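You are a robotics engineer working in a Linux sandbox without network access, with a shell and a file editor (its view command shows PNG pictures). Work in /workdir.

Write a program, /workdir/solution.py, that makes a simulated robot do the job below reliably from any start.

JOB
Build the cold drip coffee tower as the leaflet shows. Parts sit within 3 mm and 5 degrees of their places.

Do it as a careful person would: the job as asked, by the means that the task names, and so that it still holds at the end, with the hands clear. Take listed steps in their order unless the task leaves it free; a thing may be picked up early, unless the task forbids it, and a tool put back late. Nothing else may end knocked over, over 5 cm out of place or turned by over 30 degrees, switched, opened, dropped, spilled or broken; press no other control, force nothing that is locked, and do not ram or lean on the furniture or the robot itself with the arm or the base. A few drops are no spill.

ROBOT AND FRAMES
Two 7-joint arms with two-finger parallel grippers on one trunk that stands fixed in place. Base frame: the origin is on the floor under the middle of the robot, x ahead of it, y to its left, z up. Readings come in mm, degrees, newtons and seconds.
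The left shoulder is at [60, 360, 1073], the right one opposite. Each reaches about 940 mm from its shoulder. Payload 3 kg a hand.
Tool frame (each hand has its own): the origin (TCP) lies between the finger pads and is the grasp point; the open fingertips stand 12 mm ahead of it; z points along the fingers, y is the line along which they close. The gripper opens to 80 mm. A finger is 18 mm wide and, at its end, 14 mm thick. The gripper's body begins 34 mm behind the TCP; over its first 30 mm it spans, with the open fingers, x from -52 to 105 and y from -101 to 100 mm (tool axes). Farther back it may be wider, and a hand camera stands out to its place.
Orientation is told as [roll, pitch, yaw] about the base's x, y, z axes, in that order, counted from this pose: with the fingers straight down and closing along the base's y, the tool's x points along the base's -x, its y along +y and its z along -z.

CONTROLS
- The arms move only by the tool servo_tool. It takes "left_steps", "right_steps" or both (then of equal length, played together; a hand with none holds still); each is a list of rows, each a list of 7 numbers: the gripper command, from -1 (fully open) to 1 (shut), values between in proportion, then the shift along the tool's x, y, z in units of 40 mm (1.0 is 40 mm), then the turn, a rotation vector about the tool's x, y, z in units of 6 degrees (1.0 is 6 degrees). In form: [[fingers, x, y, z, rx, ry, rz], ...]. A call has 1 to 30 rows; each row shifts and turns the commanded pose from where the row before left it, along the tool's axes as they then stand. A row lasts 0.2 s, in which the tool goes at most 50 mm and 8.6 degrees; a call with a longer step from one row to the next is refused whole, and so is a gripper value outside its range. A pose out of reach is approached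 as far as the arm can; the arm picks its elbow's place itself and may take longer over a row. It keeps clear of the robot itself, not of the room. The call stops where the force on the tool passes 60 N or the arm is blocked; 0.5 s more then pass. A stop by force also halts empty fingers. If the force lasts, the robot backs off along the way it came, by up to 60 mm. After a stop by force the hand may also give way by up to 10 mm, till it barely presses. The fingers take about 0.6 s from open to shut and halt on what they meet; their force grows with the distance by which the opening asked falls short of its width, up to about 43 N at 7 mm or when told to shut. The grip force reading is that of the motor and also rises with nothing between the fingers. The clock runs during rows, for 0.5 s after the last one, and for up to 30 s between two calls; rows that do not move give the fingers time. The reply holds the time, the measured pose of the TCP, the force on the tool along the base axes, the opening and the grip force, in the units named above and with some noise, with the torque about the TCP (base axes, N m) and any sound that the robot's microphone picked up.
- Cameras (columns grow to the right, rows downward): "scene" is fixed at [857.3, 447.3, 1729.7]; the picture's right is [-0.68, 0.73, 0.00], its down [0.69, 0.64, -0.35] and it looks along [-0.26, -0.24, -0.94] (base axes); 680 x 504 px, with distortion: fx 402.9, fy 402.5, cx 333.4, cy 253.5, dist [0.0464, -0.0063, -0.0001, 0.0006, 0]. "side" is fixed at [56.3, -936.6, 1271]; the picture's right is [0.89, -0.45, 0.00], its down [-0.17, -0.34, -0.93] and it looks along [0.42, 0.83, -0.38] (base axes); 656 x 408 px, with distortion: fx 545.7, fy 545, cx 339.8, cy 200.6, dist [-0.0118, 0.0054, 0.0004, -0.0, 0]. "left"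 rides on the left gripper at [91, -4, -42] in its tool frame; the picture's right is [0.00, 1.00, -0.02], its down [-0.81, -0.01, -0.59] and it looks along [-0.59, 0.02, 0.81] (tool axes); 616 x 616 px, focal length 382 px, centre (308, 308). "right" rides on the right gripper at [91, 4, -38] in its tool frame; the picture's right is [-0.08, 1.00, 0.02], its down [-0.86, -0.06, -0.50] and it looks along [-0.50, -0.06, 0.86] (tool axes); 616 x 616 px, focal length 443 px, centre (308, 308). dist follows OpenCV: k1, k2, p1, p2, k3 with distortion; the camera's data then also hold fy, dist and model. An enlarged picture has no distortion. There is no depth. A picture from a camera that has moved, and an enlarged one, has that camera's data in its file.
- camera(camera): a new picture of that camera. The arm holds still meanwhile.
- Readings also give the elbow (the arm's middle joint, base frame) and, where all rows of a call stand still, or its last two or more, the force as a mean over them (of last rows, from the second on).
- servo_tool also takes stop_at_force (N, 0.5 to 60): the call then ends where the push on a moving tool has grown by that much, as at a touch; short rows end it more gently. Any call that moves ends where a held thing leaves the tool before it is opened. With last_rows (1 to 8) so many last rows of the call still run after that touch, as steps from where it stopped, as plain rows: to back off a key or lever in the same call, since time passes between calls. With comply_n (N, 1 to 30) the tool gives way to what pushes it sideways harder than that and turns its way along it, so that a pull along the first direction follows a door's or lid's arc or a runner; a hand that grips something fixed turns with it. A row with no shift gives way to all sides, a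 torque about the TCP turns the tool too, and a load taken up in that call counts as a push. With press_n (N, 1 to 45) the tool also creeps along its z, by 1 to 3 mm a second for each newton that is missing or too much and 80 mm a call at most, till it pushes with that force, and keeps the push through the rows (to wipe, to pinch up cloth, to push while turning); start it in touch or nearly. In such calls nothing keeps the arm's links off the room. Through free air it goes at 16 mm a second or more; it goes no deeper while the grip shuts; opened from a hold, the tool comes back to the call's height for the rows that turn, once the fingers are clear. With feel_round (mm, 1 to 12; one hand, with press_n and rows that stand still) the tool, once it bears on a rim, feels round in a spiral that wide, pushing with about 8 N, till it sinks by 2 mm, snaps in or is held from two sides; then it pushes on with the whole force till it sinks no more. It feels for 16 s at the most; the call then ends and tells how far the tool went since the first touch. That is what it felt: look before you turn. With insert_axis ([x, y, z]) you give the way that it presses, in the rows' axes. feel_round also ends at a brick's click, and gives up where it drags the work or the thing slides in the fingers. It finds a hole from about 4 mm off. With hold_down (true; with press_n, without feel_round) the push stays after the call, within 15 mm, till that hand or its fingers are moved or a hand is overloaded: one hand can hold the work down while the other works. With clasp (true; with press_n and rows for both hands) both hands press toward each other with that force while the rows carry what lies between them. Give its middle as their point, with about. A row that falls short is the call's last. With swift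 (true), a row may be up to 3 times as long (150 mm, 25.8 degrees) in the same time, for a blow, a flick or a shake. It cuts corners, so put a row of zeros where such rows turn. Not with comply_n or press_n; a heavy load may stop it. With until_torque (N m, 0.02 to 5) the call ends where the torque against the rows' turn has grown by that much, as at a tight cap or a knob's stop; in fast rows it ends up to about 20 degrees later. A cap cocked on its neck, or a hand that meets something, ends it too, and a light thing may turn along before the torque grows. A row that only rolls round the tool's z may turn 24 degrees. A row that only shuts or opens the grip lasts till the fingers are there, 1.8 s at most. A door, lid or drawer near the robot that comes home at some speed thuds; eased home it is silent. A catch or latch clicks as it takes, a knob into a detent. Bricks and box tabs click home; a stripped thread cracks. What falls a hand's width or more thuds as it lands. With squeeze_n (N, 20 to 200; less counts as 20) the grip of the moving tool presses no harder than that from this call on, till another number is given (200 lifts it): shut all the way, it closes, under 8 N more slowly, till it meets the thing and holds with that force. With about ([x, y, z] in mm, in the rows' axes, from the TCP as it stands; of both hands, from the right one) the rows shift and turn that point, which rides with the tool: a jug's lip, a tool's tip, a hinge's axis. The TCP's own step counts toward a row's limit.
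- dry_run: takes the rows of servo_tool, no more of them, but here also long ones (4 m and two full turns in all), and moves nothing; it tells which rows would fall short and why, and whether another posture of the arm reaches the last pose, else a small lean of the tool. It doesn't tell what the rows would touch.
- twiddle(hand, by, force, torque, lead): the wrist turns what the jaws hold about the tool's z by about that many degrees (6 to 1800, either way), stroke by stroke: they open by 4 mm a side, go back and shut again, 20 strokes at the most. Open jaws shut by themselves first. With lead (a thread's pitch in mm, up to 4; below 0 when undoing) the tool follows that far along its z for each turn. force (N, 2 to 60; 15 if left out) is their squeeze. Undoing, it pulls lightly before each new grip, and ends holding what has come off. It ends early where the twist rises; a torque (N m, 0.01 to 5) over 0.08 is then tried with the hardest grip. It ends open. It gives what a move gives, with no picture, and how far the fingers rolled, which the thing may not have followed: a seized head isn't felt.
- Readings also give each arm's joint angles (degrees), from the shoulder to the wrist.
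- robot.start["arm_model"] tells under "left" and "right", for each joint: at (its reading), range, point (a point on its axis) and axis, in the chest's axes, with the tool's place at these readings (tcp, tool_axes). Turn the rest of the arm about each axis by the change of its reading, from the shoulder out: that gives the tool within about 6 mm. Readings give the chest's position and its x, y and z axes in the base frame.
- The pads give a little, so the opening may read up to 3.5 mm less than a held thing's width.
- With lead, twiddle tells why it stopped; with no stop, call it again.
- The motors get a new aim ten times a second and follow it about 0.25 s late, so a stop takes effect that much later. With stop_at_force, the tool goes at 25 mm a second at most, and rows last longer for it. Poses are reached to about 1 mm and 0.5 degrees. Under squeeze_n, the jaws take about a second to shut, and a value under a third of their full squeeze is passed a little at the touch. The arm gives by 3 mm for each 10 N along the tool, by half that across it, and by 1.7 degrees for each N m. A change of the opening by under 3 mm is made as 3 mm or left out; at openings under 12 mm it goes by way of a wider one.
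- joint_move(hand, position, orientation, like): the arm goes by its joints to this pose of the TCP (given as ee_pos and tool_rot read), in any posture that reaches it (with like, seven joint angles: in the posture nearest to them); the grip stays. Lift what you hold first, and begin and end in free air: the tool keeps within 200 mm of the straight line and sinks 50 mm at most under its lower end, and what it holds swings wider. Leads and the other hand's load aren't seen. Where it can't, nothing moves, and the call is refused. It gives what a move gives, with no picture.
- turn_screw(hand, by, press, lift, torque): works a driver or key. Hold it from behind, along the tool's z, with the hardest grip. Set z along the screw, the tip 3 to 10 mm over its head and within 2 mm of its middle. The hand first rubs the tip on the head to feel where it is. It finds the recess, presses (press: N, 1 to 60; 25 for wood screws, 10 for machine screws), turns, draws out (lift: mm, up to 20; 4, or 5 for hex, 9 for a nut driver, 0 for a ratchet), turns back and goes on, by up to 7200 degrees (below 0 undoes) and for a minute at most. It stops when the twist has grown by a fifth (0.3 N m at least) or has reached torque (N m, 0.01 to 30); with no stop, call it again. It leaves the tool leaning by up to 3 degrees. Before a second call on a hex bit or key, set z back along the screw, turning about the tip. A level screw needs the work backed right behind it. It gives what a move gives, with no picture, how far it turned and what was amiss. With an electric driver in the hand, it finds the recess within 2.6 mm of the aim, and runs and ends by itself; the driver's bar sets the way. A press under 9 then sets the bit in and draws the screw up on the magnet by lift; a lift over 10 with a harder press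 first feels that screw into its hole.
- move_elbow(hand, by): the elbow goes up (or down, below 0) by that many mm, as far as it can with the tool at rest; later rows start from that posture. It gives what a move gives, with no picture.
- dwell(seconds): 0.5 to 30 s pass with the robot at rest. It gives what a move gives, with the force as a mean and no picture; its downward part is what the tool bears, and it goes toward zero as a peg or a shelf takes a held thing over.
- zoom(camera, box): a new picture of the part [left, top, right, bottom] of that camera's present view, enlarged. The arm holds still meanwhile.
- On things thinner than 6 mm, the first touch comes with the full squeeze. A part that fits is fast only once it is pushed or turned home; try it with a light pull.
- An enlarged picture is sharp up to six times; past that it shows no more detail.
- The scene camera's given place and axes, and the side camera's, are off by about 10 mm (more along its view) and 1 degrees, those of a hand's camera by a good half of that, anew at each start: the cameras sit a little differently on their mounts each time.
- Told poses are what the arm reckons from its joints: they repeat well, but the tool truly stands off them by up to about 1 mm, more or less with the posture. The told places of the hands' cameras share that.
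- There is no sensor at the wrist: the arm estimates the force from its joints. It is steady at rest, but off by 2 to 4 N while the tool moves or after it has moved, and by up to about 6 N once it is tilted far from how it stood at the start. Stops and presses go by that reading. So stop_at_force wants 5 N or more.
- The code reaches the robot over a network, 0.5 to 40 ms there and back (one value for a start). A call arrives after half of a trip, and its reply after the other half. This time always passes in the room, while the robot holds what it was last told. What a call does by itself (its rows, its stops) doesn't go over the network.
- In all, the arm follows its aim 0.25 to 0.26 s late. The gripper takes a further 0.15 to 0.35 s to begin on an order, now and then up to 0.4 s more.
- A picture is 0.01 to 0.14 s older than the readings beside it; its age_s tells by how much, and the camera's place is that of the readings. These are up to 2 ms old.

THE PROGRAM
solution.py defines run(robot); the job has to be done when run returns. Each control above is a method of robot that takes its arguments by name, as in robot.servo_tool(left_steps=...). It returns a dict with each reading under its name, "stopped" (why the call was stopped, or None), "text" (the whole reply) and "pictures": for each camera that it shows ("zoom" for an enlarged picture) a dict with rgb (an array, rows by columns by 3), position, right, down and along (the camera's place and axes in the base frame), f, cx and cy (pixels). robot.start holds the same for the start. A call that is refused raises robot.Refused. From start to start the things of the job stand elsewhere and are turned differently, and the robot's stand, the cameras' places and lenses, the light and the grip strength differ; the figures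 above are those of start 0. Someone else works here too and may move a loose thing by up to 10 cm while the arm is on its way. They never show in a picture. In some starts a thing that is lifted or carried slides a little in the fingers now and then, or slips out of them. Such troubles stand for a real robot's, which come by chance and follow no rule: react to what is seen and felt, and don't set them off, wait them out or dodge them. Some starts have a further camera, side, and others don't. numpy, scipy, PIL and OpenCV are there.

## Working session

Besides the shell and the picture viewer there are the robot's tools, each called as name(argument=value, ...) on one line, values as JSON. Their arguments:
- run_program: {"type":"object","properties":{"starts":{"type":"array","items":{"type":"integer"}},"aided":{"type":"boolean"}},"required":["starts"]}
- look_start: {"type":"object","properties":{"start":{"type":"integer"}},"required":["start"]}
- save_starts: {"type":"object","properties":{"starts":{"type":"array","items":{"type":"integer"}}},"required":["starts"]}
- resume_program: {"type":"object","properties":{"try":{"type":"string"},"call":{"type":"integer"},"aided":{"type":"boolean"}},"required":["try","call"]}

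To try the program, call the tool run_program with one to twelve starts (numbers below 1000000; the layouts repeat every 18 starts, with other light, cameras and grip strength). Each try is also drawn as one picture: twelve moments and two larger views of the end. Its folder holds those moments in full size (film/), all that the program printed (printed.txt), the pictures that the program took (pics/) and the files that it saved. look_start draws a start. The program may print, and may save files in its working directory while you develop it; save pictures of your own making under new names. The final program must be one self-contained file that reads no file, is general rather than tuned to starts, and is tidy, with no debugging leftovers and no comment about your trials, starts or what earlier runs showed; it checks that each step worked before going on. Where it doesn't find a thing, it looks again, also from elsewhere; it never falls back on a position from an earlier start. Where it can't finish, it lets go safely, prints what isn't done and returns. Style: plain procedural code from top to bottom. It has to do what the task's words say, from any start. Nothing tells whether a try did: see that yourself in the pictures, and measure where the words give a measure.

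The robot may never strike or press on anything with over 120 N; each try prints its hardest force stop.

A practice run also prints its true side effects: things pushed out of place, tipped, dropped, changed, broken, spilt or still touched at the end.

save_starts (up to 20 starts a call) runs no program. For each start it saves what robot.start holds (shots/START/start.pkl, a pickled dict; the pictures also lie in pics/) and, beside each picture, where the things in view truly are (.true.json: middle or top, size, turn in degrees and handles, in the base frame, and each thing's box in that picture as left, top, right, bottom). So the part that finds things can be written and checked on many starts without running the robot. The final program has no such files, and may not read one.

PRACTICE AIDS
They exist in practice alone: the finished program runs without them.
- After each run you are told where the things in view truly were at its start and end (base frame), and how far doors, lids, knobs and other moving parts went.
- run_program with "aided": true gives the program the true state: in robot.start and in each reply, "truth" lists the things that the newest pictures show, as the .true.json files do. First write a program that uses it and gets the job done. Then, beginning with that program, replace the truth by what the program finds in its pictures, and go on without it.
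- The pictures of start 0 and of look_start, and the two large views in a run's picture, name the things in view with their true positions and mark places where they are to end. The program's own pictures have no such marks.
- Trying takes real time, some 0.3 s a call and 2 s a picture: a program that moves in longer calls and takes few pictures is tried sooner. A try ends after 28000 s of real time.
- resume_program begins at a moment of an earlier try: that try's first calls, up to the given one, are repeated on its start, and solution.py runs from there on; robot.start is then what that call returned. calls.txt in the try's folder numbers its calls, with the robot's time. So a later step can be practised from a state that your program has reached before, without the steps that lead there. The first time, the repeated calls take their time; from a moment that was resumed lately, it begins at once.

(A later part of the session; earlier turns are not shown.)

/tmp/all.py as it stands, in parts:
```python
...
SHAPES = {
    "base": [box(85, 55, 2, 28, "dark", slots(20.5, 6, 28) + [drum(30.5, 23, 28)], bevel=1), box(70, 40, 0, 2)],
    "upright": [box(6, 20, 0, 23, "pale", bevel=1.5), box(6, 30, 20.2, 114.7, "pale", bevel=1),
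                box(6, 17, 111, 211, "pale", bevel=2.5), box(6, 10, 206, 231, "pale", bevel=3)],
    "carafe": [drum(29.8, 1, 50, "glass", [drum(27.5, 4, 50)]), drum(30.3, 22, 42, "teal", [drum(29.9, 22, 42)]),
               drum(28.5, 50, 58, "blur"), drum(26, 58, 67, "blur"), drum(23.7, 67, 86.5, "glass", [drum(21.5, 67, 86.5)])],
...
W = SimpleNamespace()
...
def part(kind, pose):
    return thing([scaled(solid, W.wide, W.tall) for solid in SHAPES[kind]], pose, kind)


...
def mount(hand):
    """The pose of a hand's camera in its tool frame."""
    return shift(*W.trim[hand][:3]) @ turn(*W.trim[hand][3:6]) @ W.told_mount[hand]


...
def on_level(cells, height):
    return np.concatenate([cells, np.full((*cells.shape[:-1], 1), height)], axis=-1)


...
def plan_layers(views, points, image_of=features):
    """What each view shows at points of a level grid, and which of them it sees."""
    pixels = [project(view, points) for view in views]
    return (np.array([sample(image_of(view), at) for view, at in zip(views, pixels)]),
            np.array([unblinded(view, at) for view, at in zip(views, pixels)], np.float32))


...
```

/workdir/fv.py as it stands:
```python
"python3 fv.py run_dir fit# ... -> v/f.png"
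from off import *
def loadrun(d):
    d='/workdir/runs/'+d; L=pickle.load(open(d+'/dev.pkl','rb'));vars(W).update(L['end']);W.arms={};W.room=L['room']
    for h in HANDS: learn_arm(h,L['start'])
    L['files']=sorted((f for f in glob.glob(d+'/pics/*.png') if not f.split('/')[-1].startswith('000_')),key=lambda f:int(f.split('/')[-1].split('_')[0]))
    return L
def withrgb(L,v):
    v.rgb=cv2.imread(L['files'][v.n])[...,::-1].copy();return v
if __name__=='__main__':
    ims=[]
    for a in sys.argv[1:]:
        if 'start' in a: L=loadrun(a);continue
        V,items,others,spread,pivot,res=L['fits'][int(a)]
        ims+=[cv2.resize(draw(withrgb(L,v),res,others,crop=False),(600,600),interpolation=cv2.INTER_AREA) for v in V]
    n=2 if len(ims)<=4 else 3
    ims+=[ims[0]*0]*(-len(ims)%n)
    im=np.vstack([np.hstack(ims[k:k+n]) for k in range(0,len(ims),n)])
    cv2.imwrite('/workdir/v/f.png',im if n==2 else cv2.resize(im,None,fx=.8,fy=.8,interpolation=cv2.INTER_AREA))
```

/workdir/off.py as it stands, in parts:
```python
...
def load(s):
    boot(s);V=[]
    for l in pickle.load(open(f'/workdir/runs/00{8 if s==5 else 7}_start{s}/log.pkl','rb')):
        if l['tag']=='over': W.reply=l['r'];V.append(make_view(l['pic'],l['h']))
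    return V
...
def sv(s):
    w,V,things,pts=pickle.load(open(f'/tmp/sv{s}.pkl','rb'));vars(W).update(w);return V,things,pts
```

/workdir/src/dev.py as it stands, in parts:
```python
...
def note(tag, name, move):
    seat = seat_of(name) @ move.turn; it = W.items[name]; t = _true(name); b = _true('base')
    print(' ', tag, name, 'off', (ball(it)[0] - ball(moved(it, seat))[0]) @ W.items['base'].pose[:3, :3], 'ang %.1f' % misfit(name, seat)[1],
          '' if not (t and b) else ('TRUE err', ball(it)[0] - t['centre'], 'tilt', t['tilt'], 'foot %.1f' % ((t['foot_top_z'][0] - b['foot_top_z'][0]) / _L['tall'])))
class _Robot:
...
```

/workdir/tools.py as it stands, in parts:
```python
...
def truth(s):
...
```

resume_program(try="015_start6", call=176)

```text
start 6: the program ran to its end; ended at 397 s after 31 calls; force stops 0; side effects: dt carafe is still touched; dt side0 is still touched; picture: runs/017_start6/film.png
truly, at the start (base frame, mm): tower base middle [622.0, 362.0, 851.0], turned -175.0 degrees; tower upright middle [700.0, 206.0, 843.0], turned 53.0 degrees; tower upright middle [689.0, 664.0, 843.0], turned 21.0 degrees; pale shelf middle [590.0, 546.0, 844.0], turned 16.0 degrees; dark shelf middle [759.0, 520.0, 844.0], turned -105.0 degrees; glass carafe middle [591.0, -65.0, 882.0], turned -106.0 degrees; grounds glass middle [730.0, -4.0, 869.0], turned 24.0 degrees; shower screen middle [532.0, 244.0, 851.0], turned 7.0 degrees; water tank middle [841.0, 27.0, 882.0], turned -156.0 degrees; drip valve middle [824.0, 185.0, 907.0], turned 139.0 degrees; tank lid middle [568.0, 138.0, 847.0], turned 68.0 degrees; knock rod middle [633.0, -244.0, 808.0], turned -47.0 degrees
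truly, at the end (base frame, mm): tower base middle [612.0, 365.0, 851.0], turned -178.0 degrees; tower upright middle [671.0, 369.0, 964.0], turned 2.0 degrees; tower upright middle [554.0, 363.0, 964.0], turned -178.0 degrees; pale shelf middle [590.0, 546.0, 844.0], turned 16.0 degrees; dark shelf middle [759.0, 520.0, 844.0], turned -105.0 degrees; glass carafe middle [612.0, 367.0, 908.0], turned -26.0 degrees; grounds glass middle [730.0, -4.0, 869.0], turned 24.0 degrees; shower screen middle [532.0, 244.0, 851.0], turned 7.0 degrees; water tank middle [841.0, 27.0, 882.0], turned -156.0 degrees; drip valve middle [824.0, 185.0, 907.0], turned 139.0 degrees; tank lid middle [568.0, 138.0, 847.0], turned 68.0 degrees; valve holder middle [824.0, 185.0, 851.0], turned -66.0 degrees; leaflet middle [964.0, 327.0, 983.0], turned -83.0 degrees
hit [-0.3 -0.8 -5.2]
(0, 0) [-0.7 -0.7 -5.2] [-0.1 -0.3  0. ] t 17.1 [4.7, -1.7, 8.6] the left tool went since the first touch: [-0.3, 0.2, 0.1]
hit [ 0.8  0.7 -4.2]
(1.5, 1.5) [ 0.6  2.1 -5.5] [ 0.5 -0.2  1. ] t 17.1 [-1.7, -5.8, 9.9] the left tool went since the first touch: [0.0, 1.1, -1.1]
hit [-1.2  2.1 -4.6]
(-1.5, 1.5) [-1.   1.8 -5.4] [ 0.5 -0.   0.6] t 17.1 [0.8, 0.5, 7.2] the left tool went since the first touch: [0.2, 0.1, -0.9]
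hit [ 2.4 -0.3 -0.3]
(2.5, 0) [ 0.7  0.4 -5.4] [ 0.8 -0.1  0.3] t 5.1 [-0.4, 0.1, 2.7] the left tool went since the first touch: [-1.7, 1.0, -5.2] stopped in row 5 (left hand): it sank and bears again, or is held from two sides; the commanded pose is now the measured one
hit [ 0.7 -2.5 -0.2]
(0, -2.5) [-5.4  1.3 -5. ] [ 0.4  0.7 -0.7] t 17.2 [2.3, -2.5, 9.0] the left tool went since the first touch: [-5.9, 3.9, -4.6]
hit [-2.4 -1.6 -0.2]
(-2, -1) [-8.5  0.8 -5. ] [-0.1  0.5 -0.5] t 17.1 [-1.3, -4.6, 8.3] the left tool went since the first touch: [-6.1, 2.4, -4.7]
```

View /workdir/v/f.png

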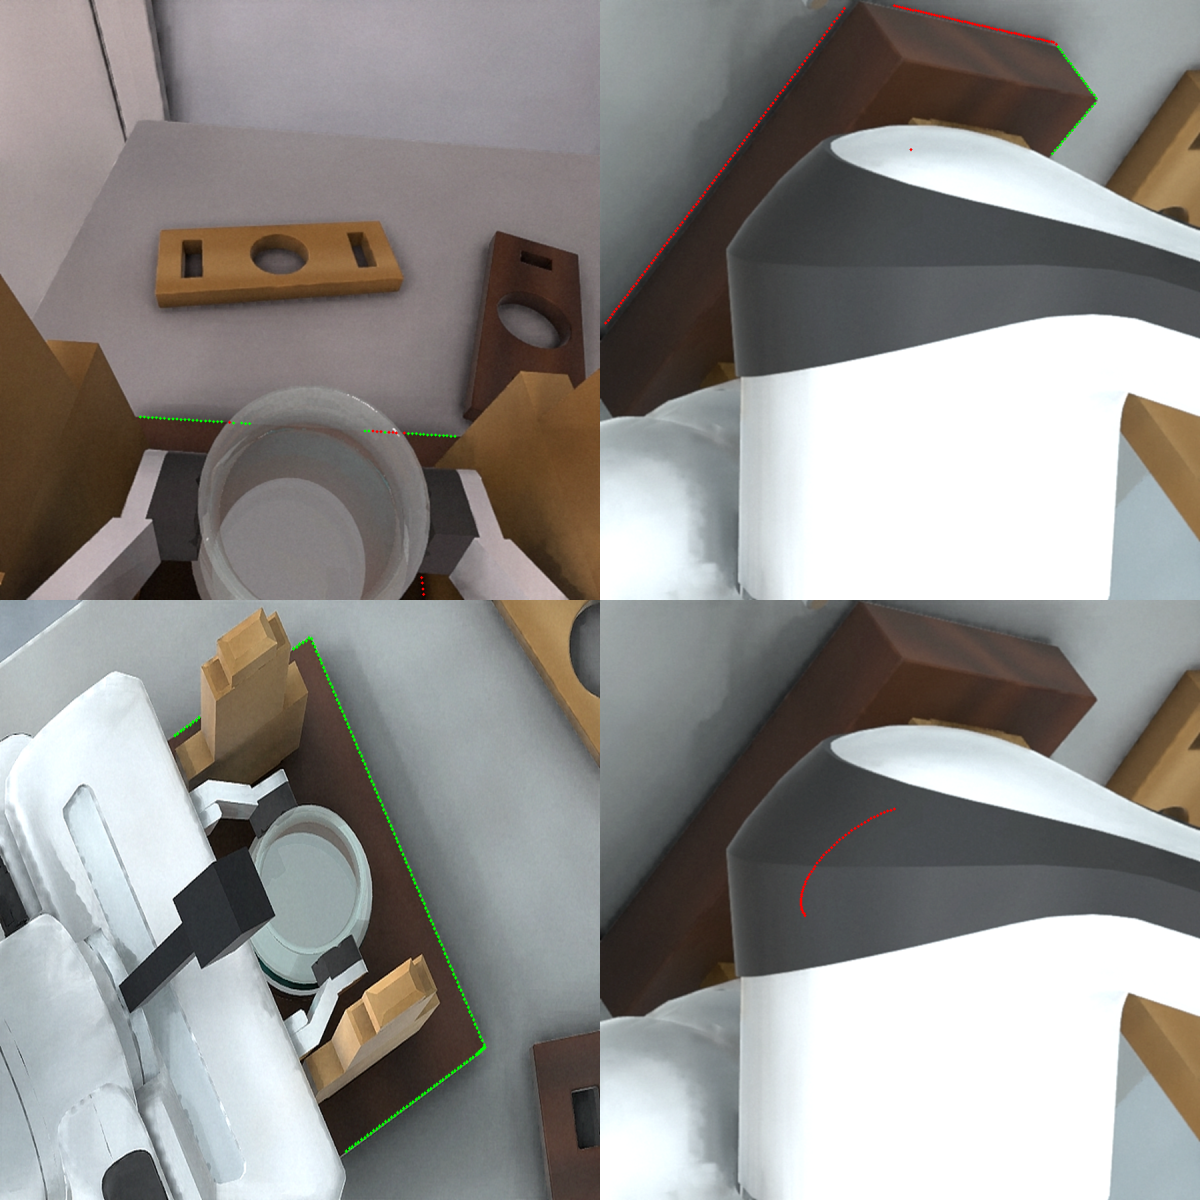

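```bash
cd /workdir; grep -h "release" runs/01[45]_start*/dev.txt | sed 's/first //;s/second //;s/array//;s/TRUE err//' | tr -d "',()" | awk '{$2="";print}' | tr -s ' ' | sort -k2,3 -s | grep -v "^after.*\(upright\|shelf\)" | cut -c1-100
```

```text
before carafe off [-0.1 -0. 1.3] ang 0.1 [ 1.2 -0.2 1.6] tilt 1 foot 23.4
after carafe off [ 0.4 -0.1 1. ] ang 0.9 [0.2 0.4 2.2] tilt 0 foot 23.4
before carafe off [ 5.6 -0.5 -0.5] ang 0.6 [ 1.5 -0.5 0.6] tilt 1 foot 23.3
after carafe off [ 3.2 -0.8 -1.5] ang 1.0 [ 2. -0.6 0.7] tilt 0 foot 23.3
before carafe off [-0.5 -0.3 1.4] ang 0.1 [-0.8 0.3 2. ] tilt 0 foot 23.4
after carafe off [-0.7 -0.3 1.6] ang 0.9 [-0.4 -0.2 0.8] tilt 0 foot 23.4
before carafe off [0.6 0.4 2.4] ang 0.3 [-0.2 -0. 1.8] tilt 0 foot 23.1
after carafe off [0.2 0.7 2.7] ang 0.4 [-0.1 -0.5 1.9] tilt 0 foot 23.1
before carafe off [0.7 0.9 2.1] ang 0.1 [ 0.1 -0.1 1.5] tilt 0 foot 22.4
after carafe off [0.3 0.3 1. ] ang 0.4 [ 0.6 -0.3 0.4] tilt 0 foot 22.4
before carafe off [0.5 0.3 1.6] ang 0.2 [-0.6 1. 2. ] tilt 1 foot 22.9
after carafe off [0.2 1. 2.8] ang 0.3 [-1.1 0.5 2.8] tilt 0 foot 22.9
before dark shelf off [-0.7 0.2 -0.4] ang 0.2 [0.2 0.1 1. ] tilt 0 foot 218.8
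before dark shelf off [-0. -0.4 -0.2] ang 0.2 [-1. -1. -0.4] tilt 0 foot 218.5
before dark shelf off [ 0.1 -0.1 -0.2] ang 0.4 [-0.4 0.1 -0.5] tilt 0 foot 218.0
before dark shelf off [-0.2 -0.4 -0.1] ang 0.2 [-0.1 -0.3 -0.2] tilt 0 foot 217.8
before dark shelf off [-0.5 -0.1 0. ] ang 0.4 [-0.3 0.2 -0. ] tilt 0 foot 217.0
before dark shelf off [-0.4 0.4 -0.4] ang 0.1 [0.3 1. 0.3] tilt 0 foot 217.1
before drip valve off [ 0.1 -0.5 -0.7] ang 0.1 [ 0.7 0.2 -0.3] tilt 0 foot 212.7
after drip valve off [ 0.3 -0.5 0.5] ang 0.2 [0.1 0.2 0.7] tilt 0 foot 212.7
before drip valve off [ 0.7 -0.9 0.9] ang 0.5 [ 0.8 -0.3 0. ] tilt 0 foot 212.2
after drip valve off [-0.2 -0.6 0.6] ang 0.5 [ 0.4 -0.9 -0.2] tilt 0 foot 212.2
before drip valve off [1.1 0.1 0.1] ang 0.4 [-0.9 0.6 -0.2] tilt 1 foot 212.0
after drip valve off [ 0.2 -0.3 0.4] ang 0.3 [-0.2 0.8 0.3] tilt 0 foot 212.0
before drip valve off [ 1.7 0.9 12.3] ang 0.2 [ 0.7 0.6 -0.7] tilt 0 foot 225.5
before drip valve off [ 0.8 0.3 11.7] ang 0.3 [ 0.6 0.6 -0.2] tilt 1 foot 224.4
before drip valve off [ 1. -0.1 1.4] ang 0.1 [0.4 1.2 0.3] tilt 1 foot 212.3
after drip valve off [ 0.2 -0.1 -0.5] ang 0.2 [ 0.4 1. -1.6] tilt 0 foot 212.3
before grounds glass off [-1. -1. 0.2] ang 0.3 [ 0.4 -0.7 0.3] tilt 0 foot 124.1
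after grounds glass off [-0.6 -0.9 -0.2] ang 0.7 [ 0.3 -0.3 -0.2] tilt 0 foot 124.1
before grounds glass off [ 0.4 -0.2 0.6] ang 0.2 [0.7 0.6 0. ] tilt 1 foot 124.5
after grounds glass off [ 0.1 -0.2 -0.5] ang 0.3 [0.8 0.5 0. ] tilt 0 foot 124.5
before grounds glass off [0.4 0.9 0.7] ang 0.4 [-0.6 0.8 0.5] tilt 0 foot 123.7
after grounds glass off [0.3 0.8 0.2] ang 0.5 [-0.7 0.9 0.3] tilt 0 foot 123.7
before grounds glass off [ 0.2 -0.2 0.5] ang 0.8 [1. 0.1 0.1] tilt 0 foot 124.3
after grounds glass off [ 0.1 0.6 -0. ] ang 0.8 [ 1. -0.2 -0.3] tilt 0 foot 124.3
before grounds glass off [-0.2 -0.4 0.1] ang 0.4 [ 0.6 0.6 -0.3] tilt 1 foot 123.0
after grounds glass off [-0.3 -0.2 -0.2] ang 0.4 [ 0.4 0.5 -0.5] tilt 0 foot 123.9
before grounds glass off [-0.5 -0.4 0.5] ang 0.5 [-0.3 0.7 0.5] tilt 1 foot 123.5
after grounds glass off [-0.3 -0.3 -0.4] ang 0.5 [-0.3 0.7 -0.2] tilt 0 foot 123.5
before pale shelf off [-0.6 -0.1 -0.1] ang 0.3 [ 0. -0. 0.9] tilt 0 foot 122.1
before pale shelf off [-0.3 0.4 -0.1] ang 0.9 [0. 0.2 1.1] tilt 0 foot 121.8
before pale shelf off [ 0.4 0. -0. ] ang 0.1 [-0.2 -0.2 -0.3] tilt 0 foot 122.0
before pale shelf off [0.7 0.1 0.2] ang 0.1 [-1. -0.6 -1.2] tilt 0 foot 122.1
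before pale shelf off [-1.1 -0. -0.9] ang 0.5 [ 0.6 -0.3 -0.5] tilt 0 foot 121.1
before pale shelf off [ 0.2 -0.2 -0.3] ang 0.4 [-0.2 1.5 0.4] tilt 0 foot 121.5
before shower screen off [-0.9 -1.1 0.8] ang 1.0 [ 0.8 -0.8 1.1] tilt 0 foot 165.9
after shower screen off [-0.5 -0.4 0.6] ang 0.3 [ 0.8 -0.6 0.6] tilt 0 foot 165.9
before shower screen off [0.9 0.4 0.5] ang 0.1 [ 0.5 -0.1 0.9] tilt 0 foot 166.5
after shower screen off [ 1.3 -0.1 0.5] ang 0.6 [1. 0.3 0.5] tilt 0 foot 166.5
before shower screen off [-1.7 0.6 0.4] ang 0.1 [-0.3 -0.8 0. ] tilt 0 foot 166.1
after shower screen off [-2.2 0.6 0.3] ang 1.2 [ 0.4 -0.5 -0.3] tilt 0 foot 166.1
before shower screen off [-0.8 0.3 0.6] ang 0.2 [ 0.6 -0. -0.1] tilt 0 foot 166.1
after shower screen off [-0.4 0.4 0.3] ang 0.4 [ 0.3 -0.2 -0.6] tilt 0 foot 166.1
before shower screen off [ 0.8 -0.3 1.1] ang 0.3 [0. 0.4 0.5] tilt 0 foot 165.8
after shower screen off [0. 0.8 2. ] ang 0.1 [-0.5 0.3 1. ] tilt 0 foot 165.8
before shower screen off [-0.1 -0.7 0.6] ang 0.2 [0.3 0.5 0.7] tilt 0 foot 165.3
after shower screen off [-1.2 -0.9 0.6] ang 1.2 [ 0.8 -0.6 0.3] tilt 0 foot 165.3
before tank lid off [ 0.5 -0.7 0.8] ang 0.4 [-0. -0.3 1.2] tilt 0 foot 301.2
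after tank lid off [ 0. -1.3 0.3] ang 0.1 [-0.1 0.2 0.6] tilt 0 foot 301.2
before tank lid off [-0.2 -0.5 0. ] ang 1.0 [ 0.9 -1.3 1. ] tilt 0 foot 301.7
after tank lid off [-0.2 -0.3 -0.1] ang 1.0 [ 0.4 -0.1 0.8] tilt 0 foot 301.7
before tank lid off [ 0. -0.5 0.3] ang 0.5 [-0.1 0.5 -0. ] tilt 0 foot 301.1
after tank lid off [-0.1 -0.5 0.4] ang 0.4 [-0.1 0.3 -0.4] tilt 0 foot 301.1
before tank lid off [ 0.3 -0. 0.5] ang 0.6 [-0.1 0.3 -0.5] tilt 0 foot 301.4
after tank lid off [ 0.6 -0.4 0.1] ang 0.1 [ 0.1 0.1 -0.6] tilt 0 foot 301.4
before upright off [-0.2 0.6 0.6] ang 0.2 [-0. -0. 1.3] tilt 0 foot 7.1
before upright off [0. 0.4 0.8] ang 0.2 [ 0.6 -0.5 0.9] tilt 0 foot 7.1
before upright off [0.2 0.4 0.4] ang 0.3 [-0.5 -0.3 1.5] tilt 0 foot 7.2
before upright off [ 1.1 0.6 -0.3] ang 0.5 [-0.3 -0.2 0.6] tilt 0 foot 7.2
before upright off [ 0.1 0.5 -1.6] ang 0.5 [ 0.5 -1.1 -1.3] tilt 1 foot 6.9
before upright off [0.8 0.6 0.2] ang 0.1 [-0.1 -0. 0.6] tilt 1 foot 6.9
before upright off [-0.3 0. -0.3] ang 0.4 [ 0.8 -0.2 -0.5] tilt 1 foot 6.4
before upright off [ 0.8 0.9 -0.9] ang 0.4 [ 0.3 -0.4 -0.6] tilt 0 foot 7.7
before upright off [-0.4 0.7 -0. ] ang 1.3 [ 0.1 0.1 -0.1] tilt 0 foot 7.7
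before upright off [ 0.1 -0.2 -0.8] ang 0.5 [ 0.2 0.6 -0.1] tilt 0 foot 6.7
before upright off [-0.7 -0.2 1.1] ang 0.2 [ 0.4 0.8 -0.2] tilt 0 foot 6.7
before upright off [-1.2 0.1 -0. ] ang 0.4 [0.2 0.2 1.2] tilt 0 foot 6.5
before upright off [0.4 0.2 0.1] ang 0.1 [ 0.4 -0.3 0.5] tilt 0 foot 6.5
before upright off [ 0.2 0.2 -0.4] ang 0.6 [-0. 0.9 -0. ] tilt 0 foot 7.0
before upright off [ 0.4 0.2 -0.2] ang 0.5 [ 0.1 0.7 -0.7] tilt 0 foot 7.0
before upright off [-0.9 1. 0.2] ang 0.8 [ 0.1 1.9 -1.2] tilt 0 foot 7.3
before upright off [-0.2 0.8 -0.1] ang 0.5 [ 0. 1.7 -1. ] tilt 0 foot 7.3
before water tank off [ 0.4 -0.3 0.7] ang 0.0 [0.8 0.1 1.4] tilt 0 foot 219.8
after water tank off [ 0.2 -0.5 0.3] ang 0.1 [0.7 0.2 1. ] tilt 0 foot 220.8
before water tank off [ 0.3 -0. 0.9] ang 0.2 [ 0.7 -0.1 0.4] tilt 1 foot 220.3
after water tank off [ 0.5 -0.1 0.1] ang 0.5 [ 0.8 -0.2 0.8] tilt 0 foot 220.3
before water tank off [0.9 0. 0.9] ang 0.6 [-0.2 1.2 0.9] tilt 0 foot 219.8
after water tank off [ 0.6 -0. 0.5] ang 0.5 [-0.3 0.2 -0.3] tilt 0 foot 219.8
before water tank off [ 0. -0.3 0.8] ang 0.6 [ 0.8 -0.8 0.5] tilt 0 foot 220.0
after water tank off [ 0.4 -0.3 0.1] ang 0.7 [ 0.9 -0.7 0.1] tilt 0 foot 220.0
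before water tank off [0.5 0.2 0.9] ang 0.0 [0.5 1. 0.1] tilt 1 foot 218.9
after water tank off [0.4 0.3 0.1] ang 0.3 [ 0.6 -0.1 -0.7] tilt 0 foot 219.8
before water tank off [-1. -0.5 0.7] ang 0.3 [ 0.4 0.6 -0.1] tilt 0 foot 219.1
after water tank off [-0.6 -0.5 0.3] ang 0.1 [ 0.3 0.9 -0.6] tilt 0 foot 219.1
```

View /workdir/runs/017_start6/film.png

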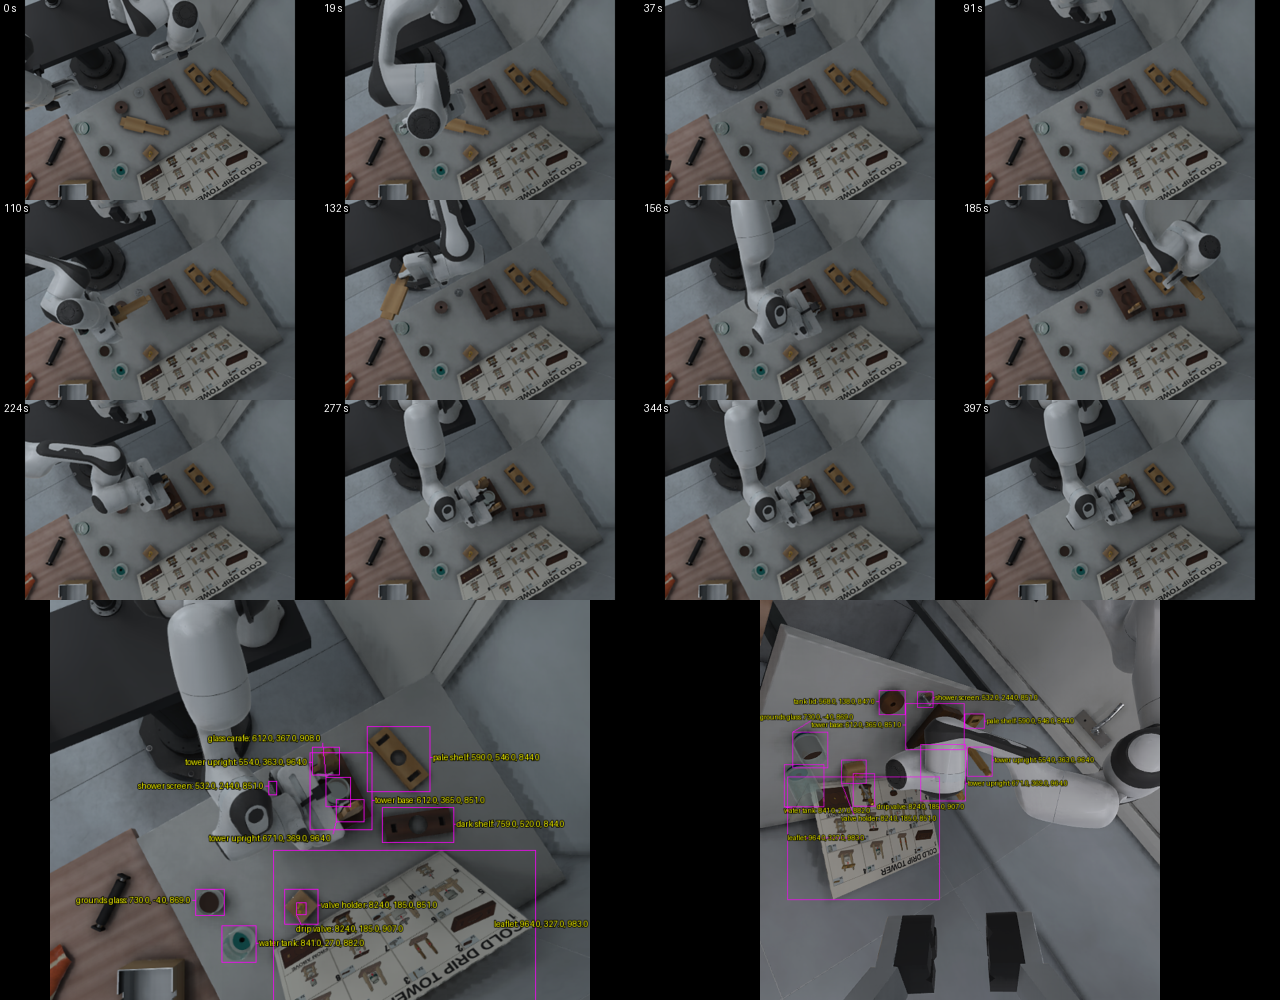

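```bash
cd /workdir && cat t3.py; python3 -c "
import json,glob
j=json.load(open(sorted(glob.glob('shots/6/pics/*scene*.true.json'))[0]))
print(type(j), j.keys() if isinstance(j,dict) else '')
T=j['things'] if isinstance(j,dict) else j
print(T[0]);print(T[1])"
```

```text
from off import *
def layout(s):
    boot(s);T=truth(s)
    for t in truth(s+18):
        if not any(t['name']==u['name'] and length(np.subtract(t['centre'],u['centre']))<25 for u in T): T.append(t)
    g=lambda n:[t for t in T if t['name']==NAMES.get(n,n)]
    b=g('base')[0];W.table=b['foot_top_z'][0];W.wide=b['size'][0]/170;W.tall=g('upright')[0]['size'][2]/231
    W.items={}
    for k in SHAPES:
        for i,t in enumerate(g(k) or (g('drip valve') if k=='valve holder' else [])):
            it=resting(k,90 if k=='upright' else 0)
            W.items[k+(' %d'%(i+1) if k=='upright' else '')]=moved(it,shift(*t['centre'][:2],4*W.tall*(k=='drip valve'))@turn(z=t['yaw'])@it.pose)
    W.fixtures=room_limits()
    x=max(860,max(ball(i)[0][0]+ball(i)[1]*.8+15 for i in W.items.values() if abs(ball(i)[0][1]-150)<210))
    try:
        w,_,_,pts=pickle.load(open(f'/tmp/sv{s}.pkl','rb'));W.fixtures.append(find_leaflet(pts))
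    except FileNotFoundError: W.fixtures.append(thing([box(50,220,-30,300,x=50)],shift(x,150,W.table)@turn(y=20)))
    W.room=SimpleNamespace(corner=np.zeros(3),cell=1000,spare=np.full((2,2,2),200.));W.post={};choose_posts()
def desc(m,it):
    g=m.grasp.pose;return '%s[%d,%d,%d t%d %s w%d]%.1f'%(m.hand[0],*g[:3,3],180-lean(g),'^' if g[2,0]>.01 else 'v' if g[2,0]<-.01 else '-',m.grasp.width,m.cost)
if __name__=='__main__':
  for s in map(int,sys.argv[1:]):
    layout(s);b=W.items['base'].pose;t=time.time()
    print(s,'base',b[:2,3],'yaw %d wide %.2f tall %.2f'%(np.degrees(np.arctan2(b[1,0],b[0,0])),W.wide,W.tall))
    far=int(np.sign(b[:2,0]@(b[:2,3]-(60,360))));W.sides={'upright 1':far,'upright 2':-far};o=[]
    for name in ['upright 1','upright 2']+list(STEPS)[1:]:
        if name not in W.items: continue
        way,c=plan(name,seat_of(name))
        o.append(name[:2]+' %.1f'%c+(' '+' '.join(desc(m,0) for m in way) if c>9 else ''))
        if not way:
            G=grasps_of(W.items[name]);it=W.items[name]
            o.append('\n      AT %s '%it.pose[:2,3].round()+' | '.join(' '.join(desc(m,0) for m in cheapest(f(h,name,G,p),2)) for f,p in((pick_options,it.pose),(place_options,seat_of(name))) for h in HANDS)+'\n      ')
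        W.items[name]=moved(W.items[name],seat_of(name))
    print('    ','; '.join(o),'t %.0f'%(time.time()-t),flush=True)
<class 'dict'> dict_keys(['time_s', 'things'])
{'name': 'tower base', 'centre': [622.0, 362.0, 851.0], 'size': [172.0, 112.0, 29.0], 'yaw': -175.0, 'tilt': 0, 'foot_top_z': [837.0, 866.0], 'box': [313, 197, 407, 303]}
{'name': 'tower upright', 'centre': [700.0, 206.0, 843.0], 'size': [12.0, 61.0, 240.0], 'yaw': 53.0, 'tilt': 90, 'foot_top_z': [837.0, 849.0], 'box': [238, 292, 363, 341]}
```

```bash
cd /workdir && for s in 4 9; do echo "== $s"; grep -v "fit#" runs/015_start$s/dev.txt | grep -B3 -A2 "left the tool\|slid in" | cut -c1-210 | head -48; done; grep -h "side eff" runs/015_start{4,9}/*.txt | cut -c1-300
```

```text
== 4
   swing l 587.0 [ 559.  232. 1241.] [  2. -17.   2. 118.  35.  69. -74.] dq 0 w 65.8 
   swing l 589.0 [ 379.  338. 1316.] [  5. -57.  -3. 138.   4.  71. -32.] dq 0 w 65.6 
PLACE first upright l[12,2,118 t62 v w66]0.8 t 589.0 state 4 call 623
   ! joint_move 591.9 heard: thud stopped (left hand): the held thing left the tool; the commanded pose is now the measured one
Setback: the arm was stopped on its way
   swing l 593.8 [ 378.  338. 1316.] [  5. -57.  -3. 138.   4.  71. -32.] dq 0 w 0.0 
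== 9
   glide l 100.7 pick [ -6.6  -0.5 -52.8] left [-0.2  0.7  0.1] 0.3 dF [-1.5 -0.2  0.8] w 59.0 
   glide l 104.0 pick [ -2.1   0.6 -25.4] left [-0.2 -0.6 -1.2] 0.2 dF [0.6 0.9 0. ] w 59.0 
   grip first upright 51.2 50.6 41.5 True
   ! servo_tool 108.0 stopped in row 10 (left hand): the held thing left the tool; the commanded pose is now the measured one
   glide l 108.0 pick [ 0.  0. 50.] left [ 0.5  0.1 12.9] 0.1 dF [-1.8 -0.8 -1.8] w 40.5 HIT
PLACE first upright l[9,0,91 t75 ^ w51]0.8 t 108.0 state 1 call 54
--
   grip carafe 40.1 40.7 41.4 True
   glide r 497.9 pick [ 0.  0. 50.] left [0.8 0.1 2.8] 0.3 dF [ 2.  1. -6.] w 40.7 
PLACE carafe r[5,0,73 t60 ^ w40]5.2 t 497.9 state 8 call 474
   ! joint_move 499.8 heard: thud stopped (right hand): the held thing left the tool; the commanded pose is now the measured one
Setback: the arm was stopped on its way
   swing r 501.5 [ 561. -337. 1076.] [-12.   3.  -4. 121.  52.  86.  15.] dq 1 w 0.0 
```

```bash
cd /workdir && cat > t6.py <<'EOF'
from off import *
ims=[]
for s in [1,2,11,14,15,5]:
    V,things,pts=sv(s)
    cells=np.stack(np.meshgrid(np.arange(1150,300,-2.5),np.arange(900,-700,-2.5),indexing='ij'),-1)
    L,S=plan_layers(V,on_level(cells,W.table),lambda v:(v.rgb/W.white[v.camera]).astype(np.float32))
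    P=np.nanmedian(np.where(S[...,None]>0,L,np.nan),axis=0)
    im=np.clip(np.nan_to_num(P)*150,0,255).astype(np.uint8)[...,::-1].copy()
    cv2.putText(im,str(s),(5,25),0,1,(0,255,255),2);ims.append(im)
    print(s,[(t['name'],t['centre'][:2],t['size'],t['foot_top_z'][1]-round(W.table)) for t in truth(s) if not any(k in t['name'] for k in list(SHAPES)+['leaflet','door'])])
cv2.imwrite('v/f.png',np.vstack([np.hstack(ims[k:k+2]) for k in (0,2,4)]))
EOF
export OMP_NUM_THREADS=1; python3 t6.py 2>/dev/null
```

```text
1 [('knock rod', [635.0, -340.0], [132.0, 25.0, 25.0], 69.0), ('knock box', [822.0, -375.0], [115.0, 115.0, 86.0], 130.0)]
2 [('knock rod', [666.0, -491.0], [136.0, 26.0, 26.0], 29.0), ('knock box', [834.0, -460.0], [118.0, 118.0, 88.0], 92.0), ('tumbler', [899.0, 466.0], [83.0, 81.0, 95.0], 96.0)]
11 []
14 [('washing-up liquid', [608.0, -418.0], [75.0, 48.0, 216.0], 211.0), ('knock rod', [716.0, -381.0], [139.0, 26.0, 26.0], 21.0)]
15 [('spray bottle', [923.0, -65.0], [115.0, 60.0, 280.0], 279.0), ('knock box', [794.0, -273.0], [118.0, 118.0, 88.0], 64.0)]
5 [('knock rod', [685.0, -546.0], [151.0, 28.0, 28.0], 68.0)]
```

View /workdir/v/f.png

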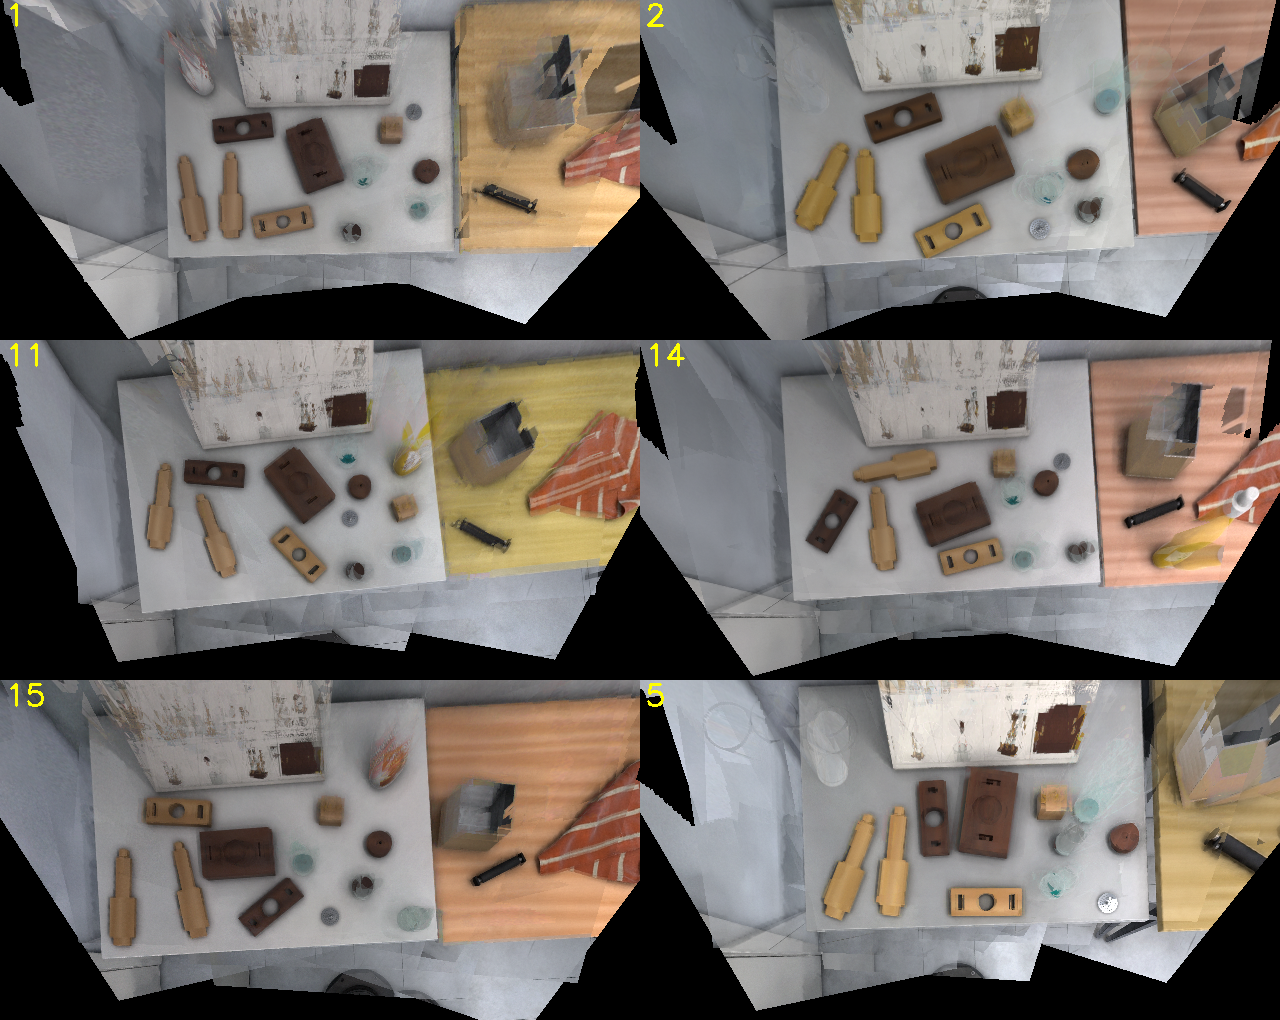

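```bash
cd /workdir && export OMP_NUM_THREADS=1 && cat > t7.py <<'EOF'
from fv import *
for d in ['015_start0','015_start1','014_start2','014_start3','015_start4','014_start5','015_start6','015_start7','015_start8','015_start9']:
    L=loadrun(d);st=L['states'][0][3];items={n:part(i.kind,i.pose) for n,i in st['items'].items()}
    for h in HANDS:
        V=[v for v in L['views'][13:] if v.camera==h and abs(v.angles-W.post[h]).max()<12 and not W.held.get(h)]
        o=''
        if V and V[0].n<40:
            v=withrgb(L,V[0]);r=fit([v],[items['base']],[],[5,5,0,0,0,0]);o='%.2f %d %s'%(r.share,r.count,r.change[:2])
            v.pose=v.tool@mount(h);r=fit([v],[items['base']],[],[5,5,0,0,0,0]);o+=' nosag %.2f %s'%(r.share,r.change[:2])
        print(d[9:],h[0],W.trim[h][6:12],o)
EOF
python3 t7.py
```

```text
0 l [-0.    0.08 -0.07 -0.14  0.01  0.11] 
0 r [-0.03 -0.06 -0.02  0.05 -0.06 -0.09] 0.99 352 [-2.42 -1.59] nosag 0.99 [-0.68  0.48]
1 l [-0.04  0.02  0.03  0.05  0.04 -0.1 ] 
1 r [-0.01  0.04 -0.05 -0.08  0.03 -0.01] 0.54 381 [0.85 0.7 ] nosag 0.54 [0.63 3.24]
2 l [ 0.04 -0.04 -0.06  0.02 -0.01 -0.05] 
2 r [-0.01 -0.04  0.02 -0.09  0.01  0.1 ] 0.86 391 [-0.63  1.16] nosag 0.92 [-1.5 -0.6]
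3 l [ 0.1   0.07  0.01 -0.08 -0.05 -0.02] 0.65 272 [ 0.02 -0.45] nosag 0.62 [ 0.96 -0.11]
3 r [-0.08 -0.04 -0.04  0.01 -0.02  0.06] 0.71 297 [-0.46  2.01] nosag 0.71 [-0.57  2.62]
4 l [ 0.09 -0.   -0.11  0.07 -0.07 -0.03] 
4 r [-0.02 -0.02  0.06  0.06  0.02  0.02] 0.93 464 [-1.08 -0.8 ] nosag 0.93 [ 0.16 -1.21]
5 l [ 0.11  0.01 -0.1  -0.01 -0.05  0.05] 
5 r [-0.03  0.03  0.09 -0.05 -0.04  0.11] 0.80 456 [-1.88 -1.02] nosag 0.83 [ 0.45 -1.29]
6 l [ 0.01 -0.08 -0.08  0.14  0.02 -0.06] 
6 r [-0.04 -0.01  0.01  0.04  0.04 -0.12] 0.73 283 [ 4.29 -0.42] nosag 0.74 [ 1.49 -0.98]
7 l [ 0.   -0.06 -0.    0.07 -0.   -0.03] 
7 r [-0.01 -0.08  0.02  0.11  0.02 -0.07] 
8 l [-0.04 -0.06 -0.04  0.11  0.08 -0.1 ] 
8 r [-0.06 -0.07  0.05 -0.02  0.04 -0.08] 0.83 405 [1.35 3.19] nosag 0.96 [-2.36  0.27]
9 l [-0.   -0.09  0.03  0.14 -0.03 -0.09] 0.78 357 [-1.37  0.2 ] nosag 0.78 [ 0.25 -1.63]
9 r [ 0.04  0.07 -0.05  0.06  0.02 -0.04] 1.00 454 [ 0.83 -0.46] nosag 1.00 [ 1.71 -0.01]
```

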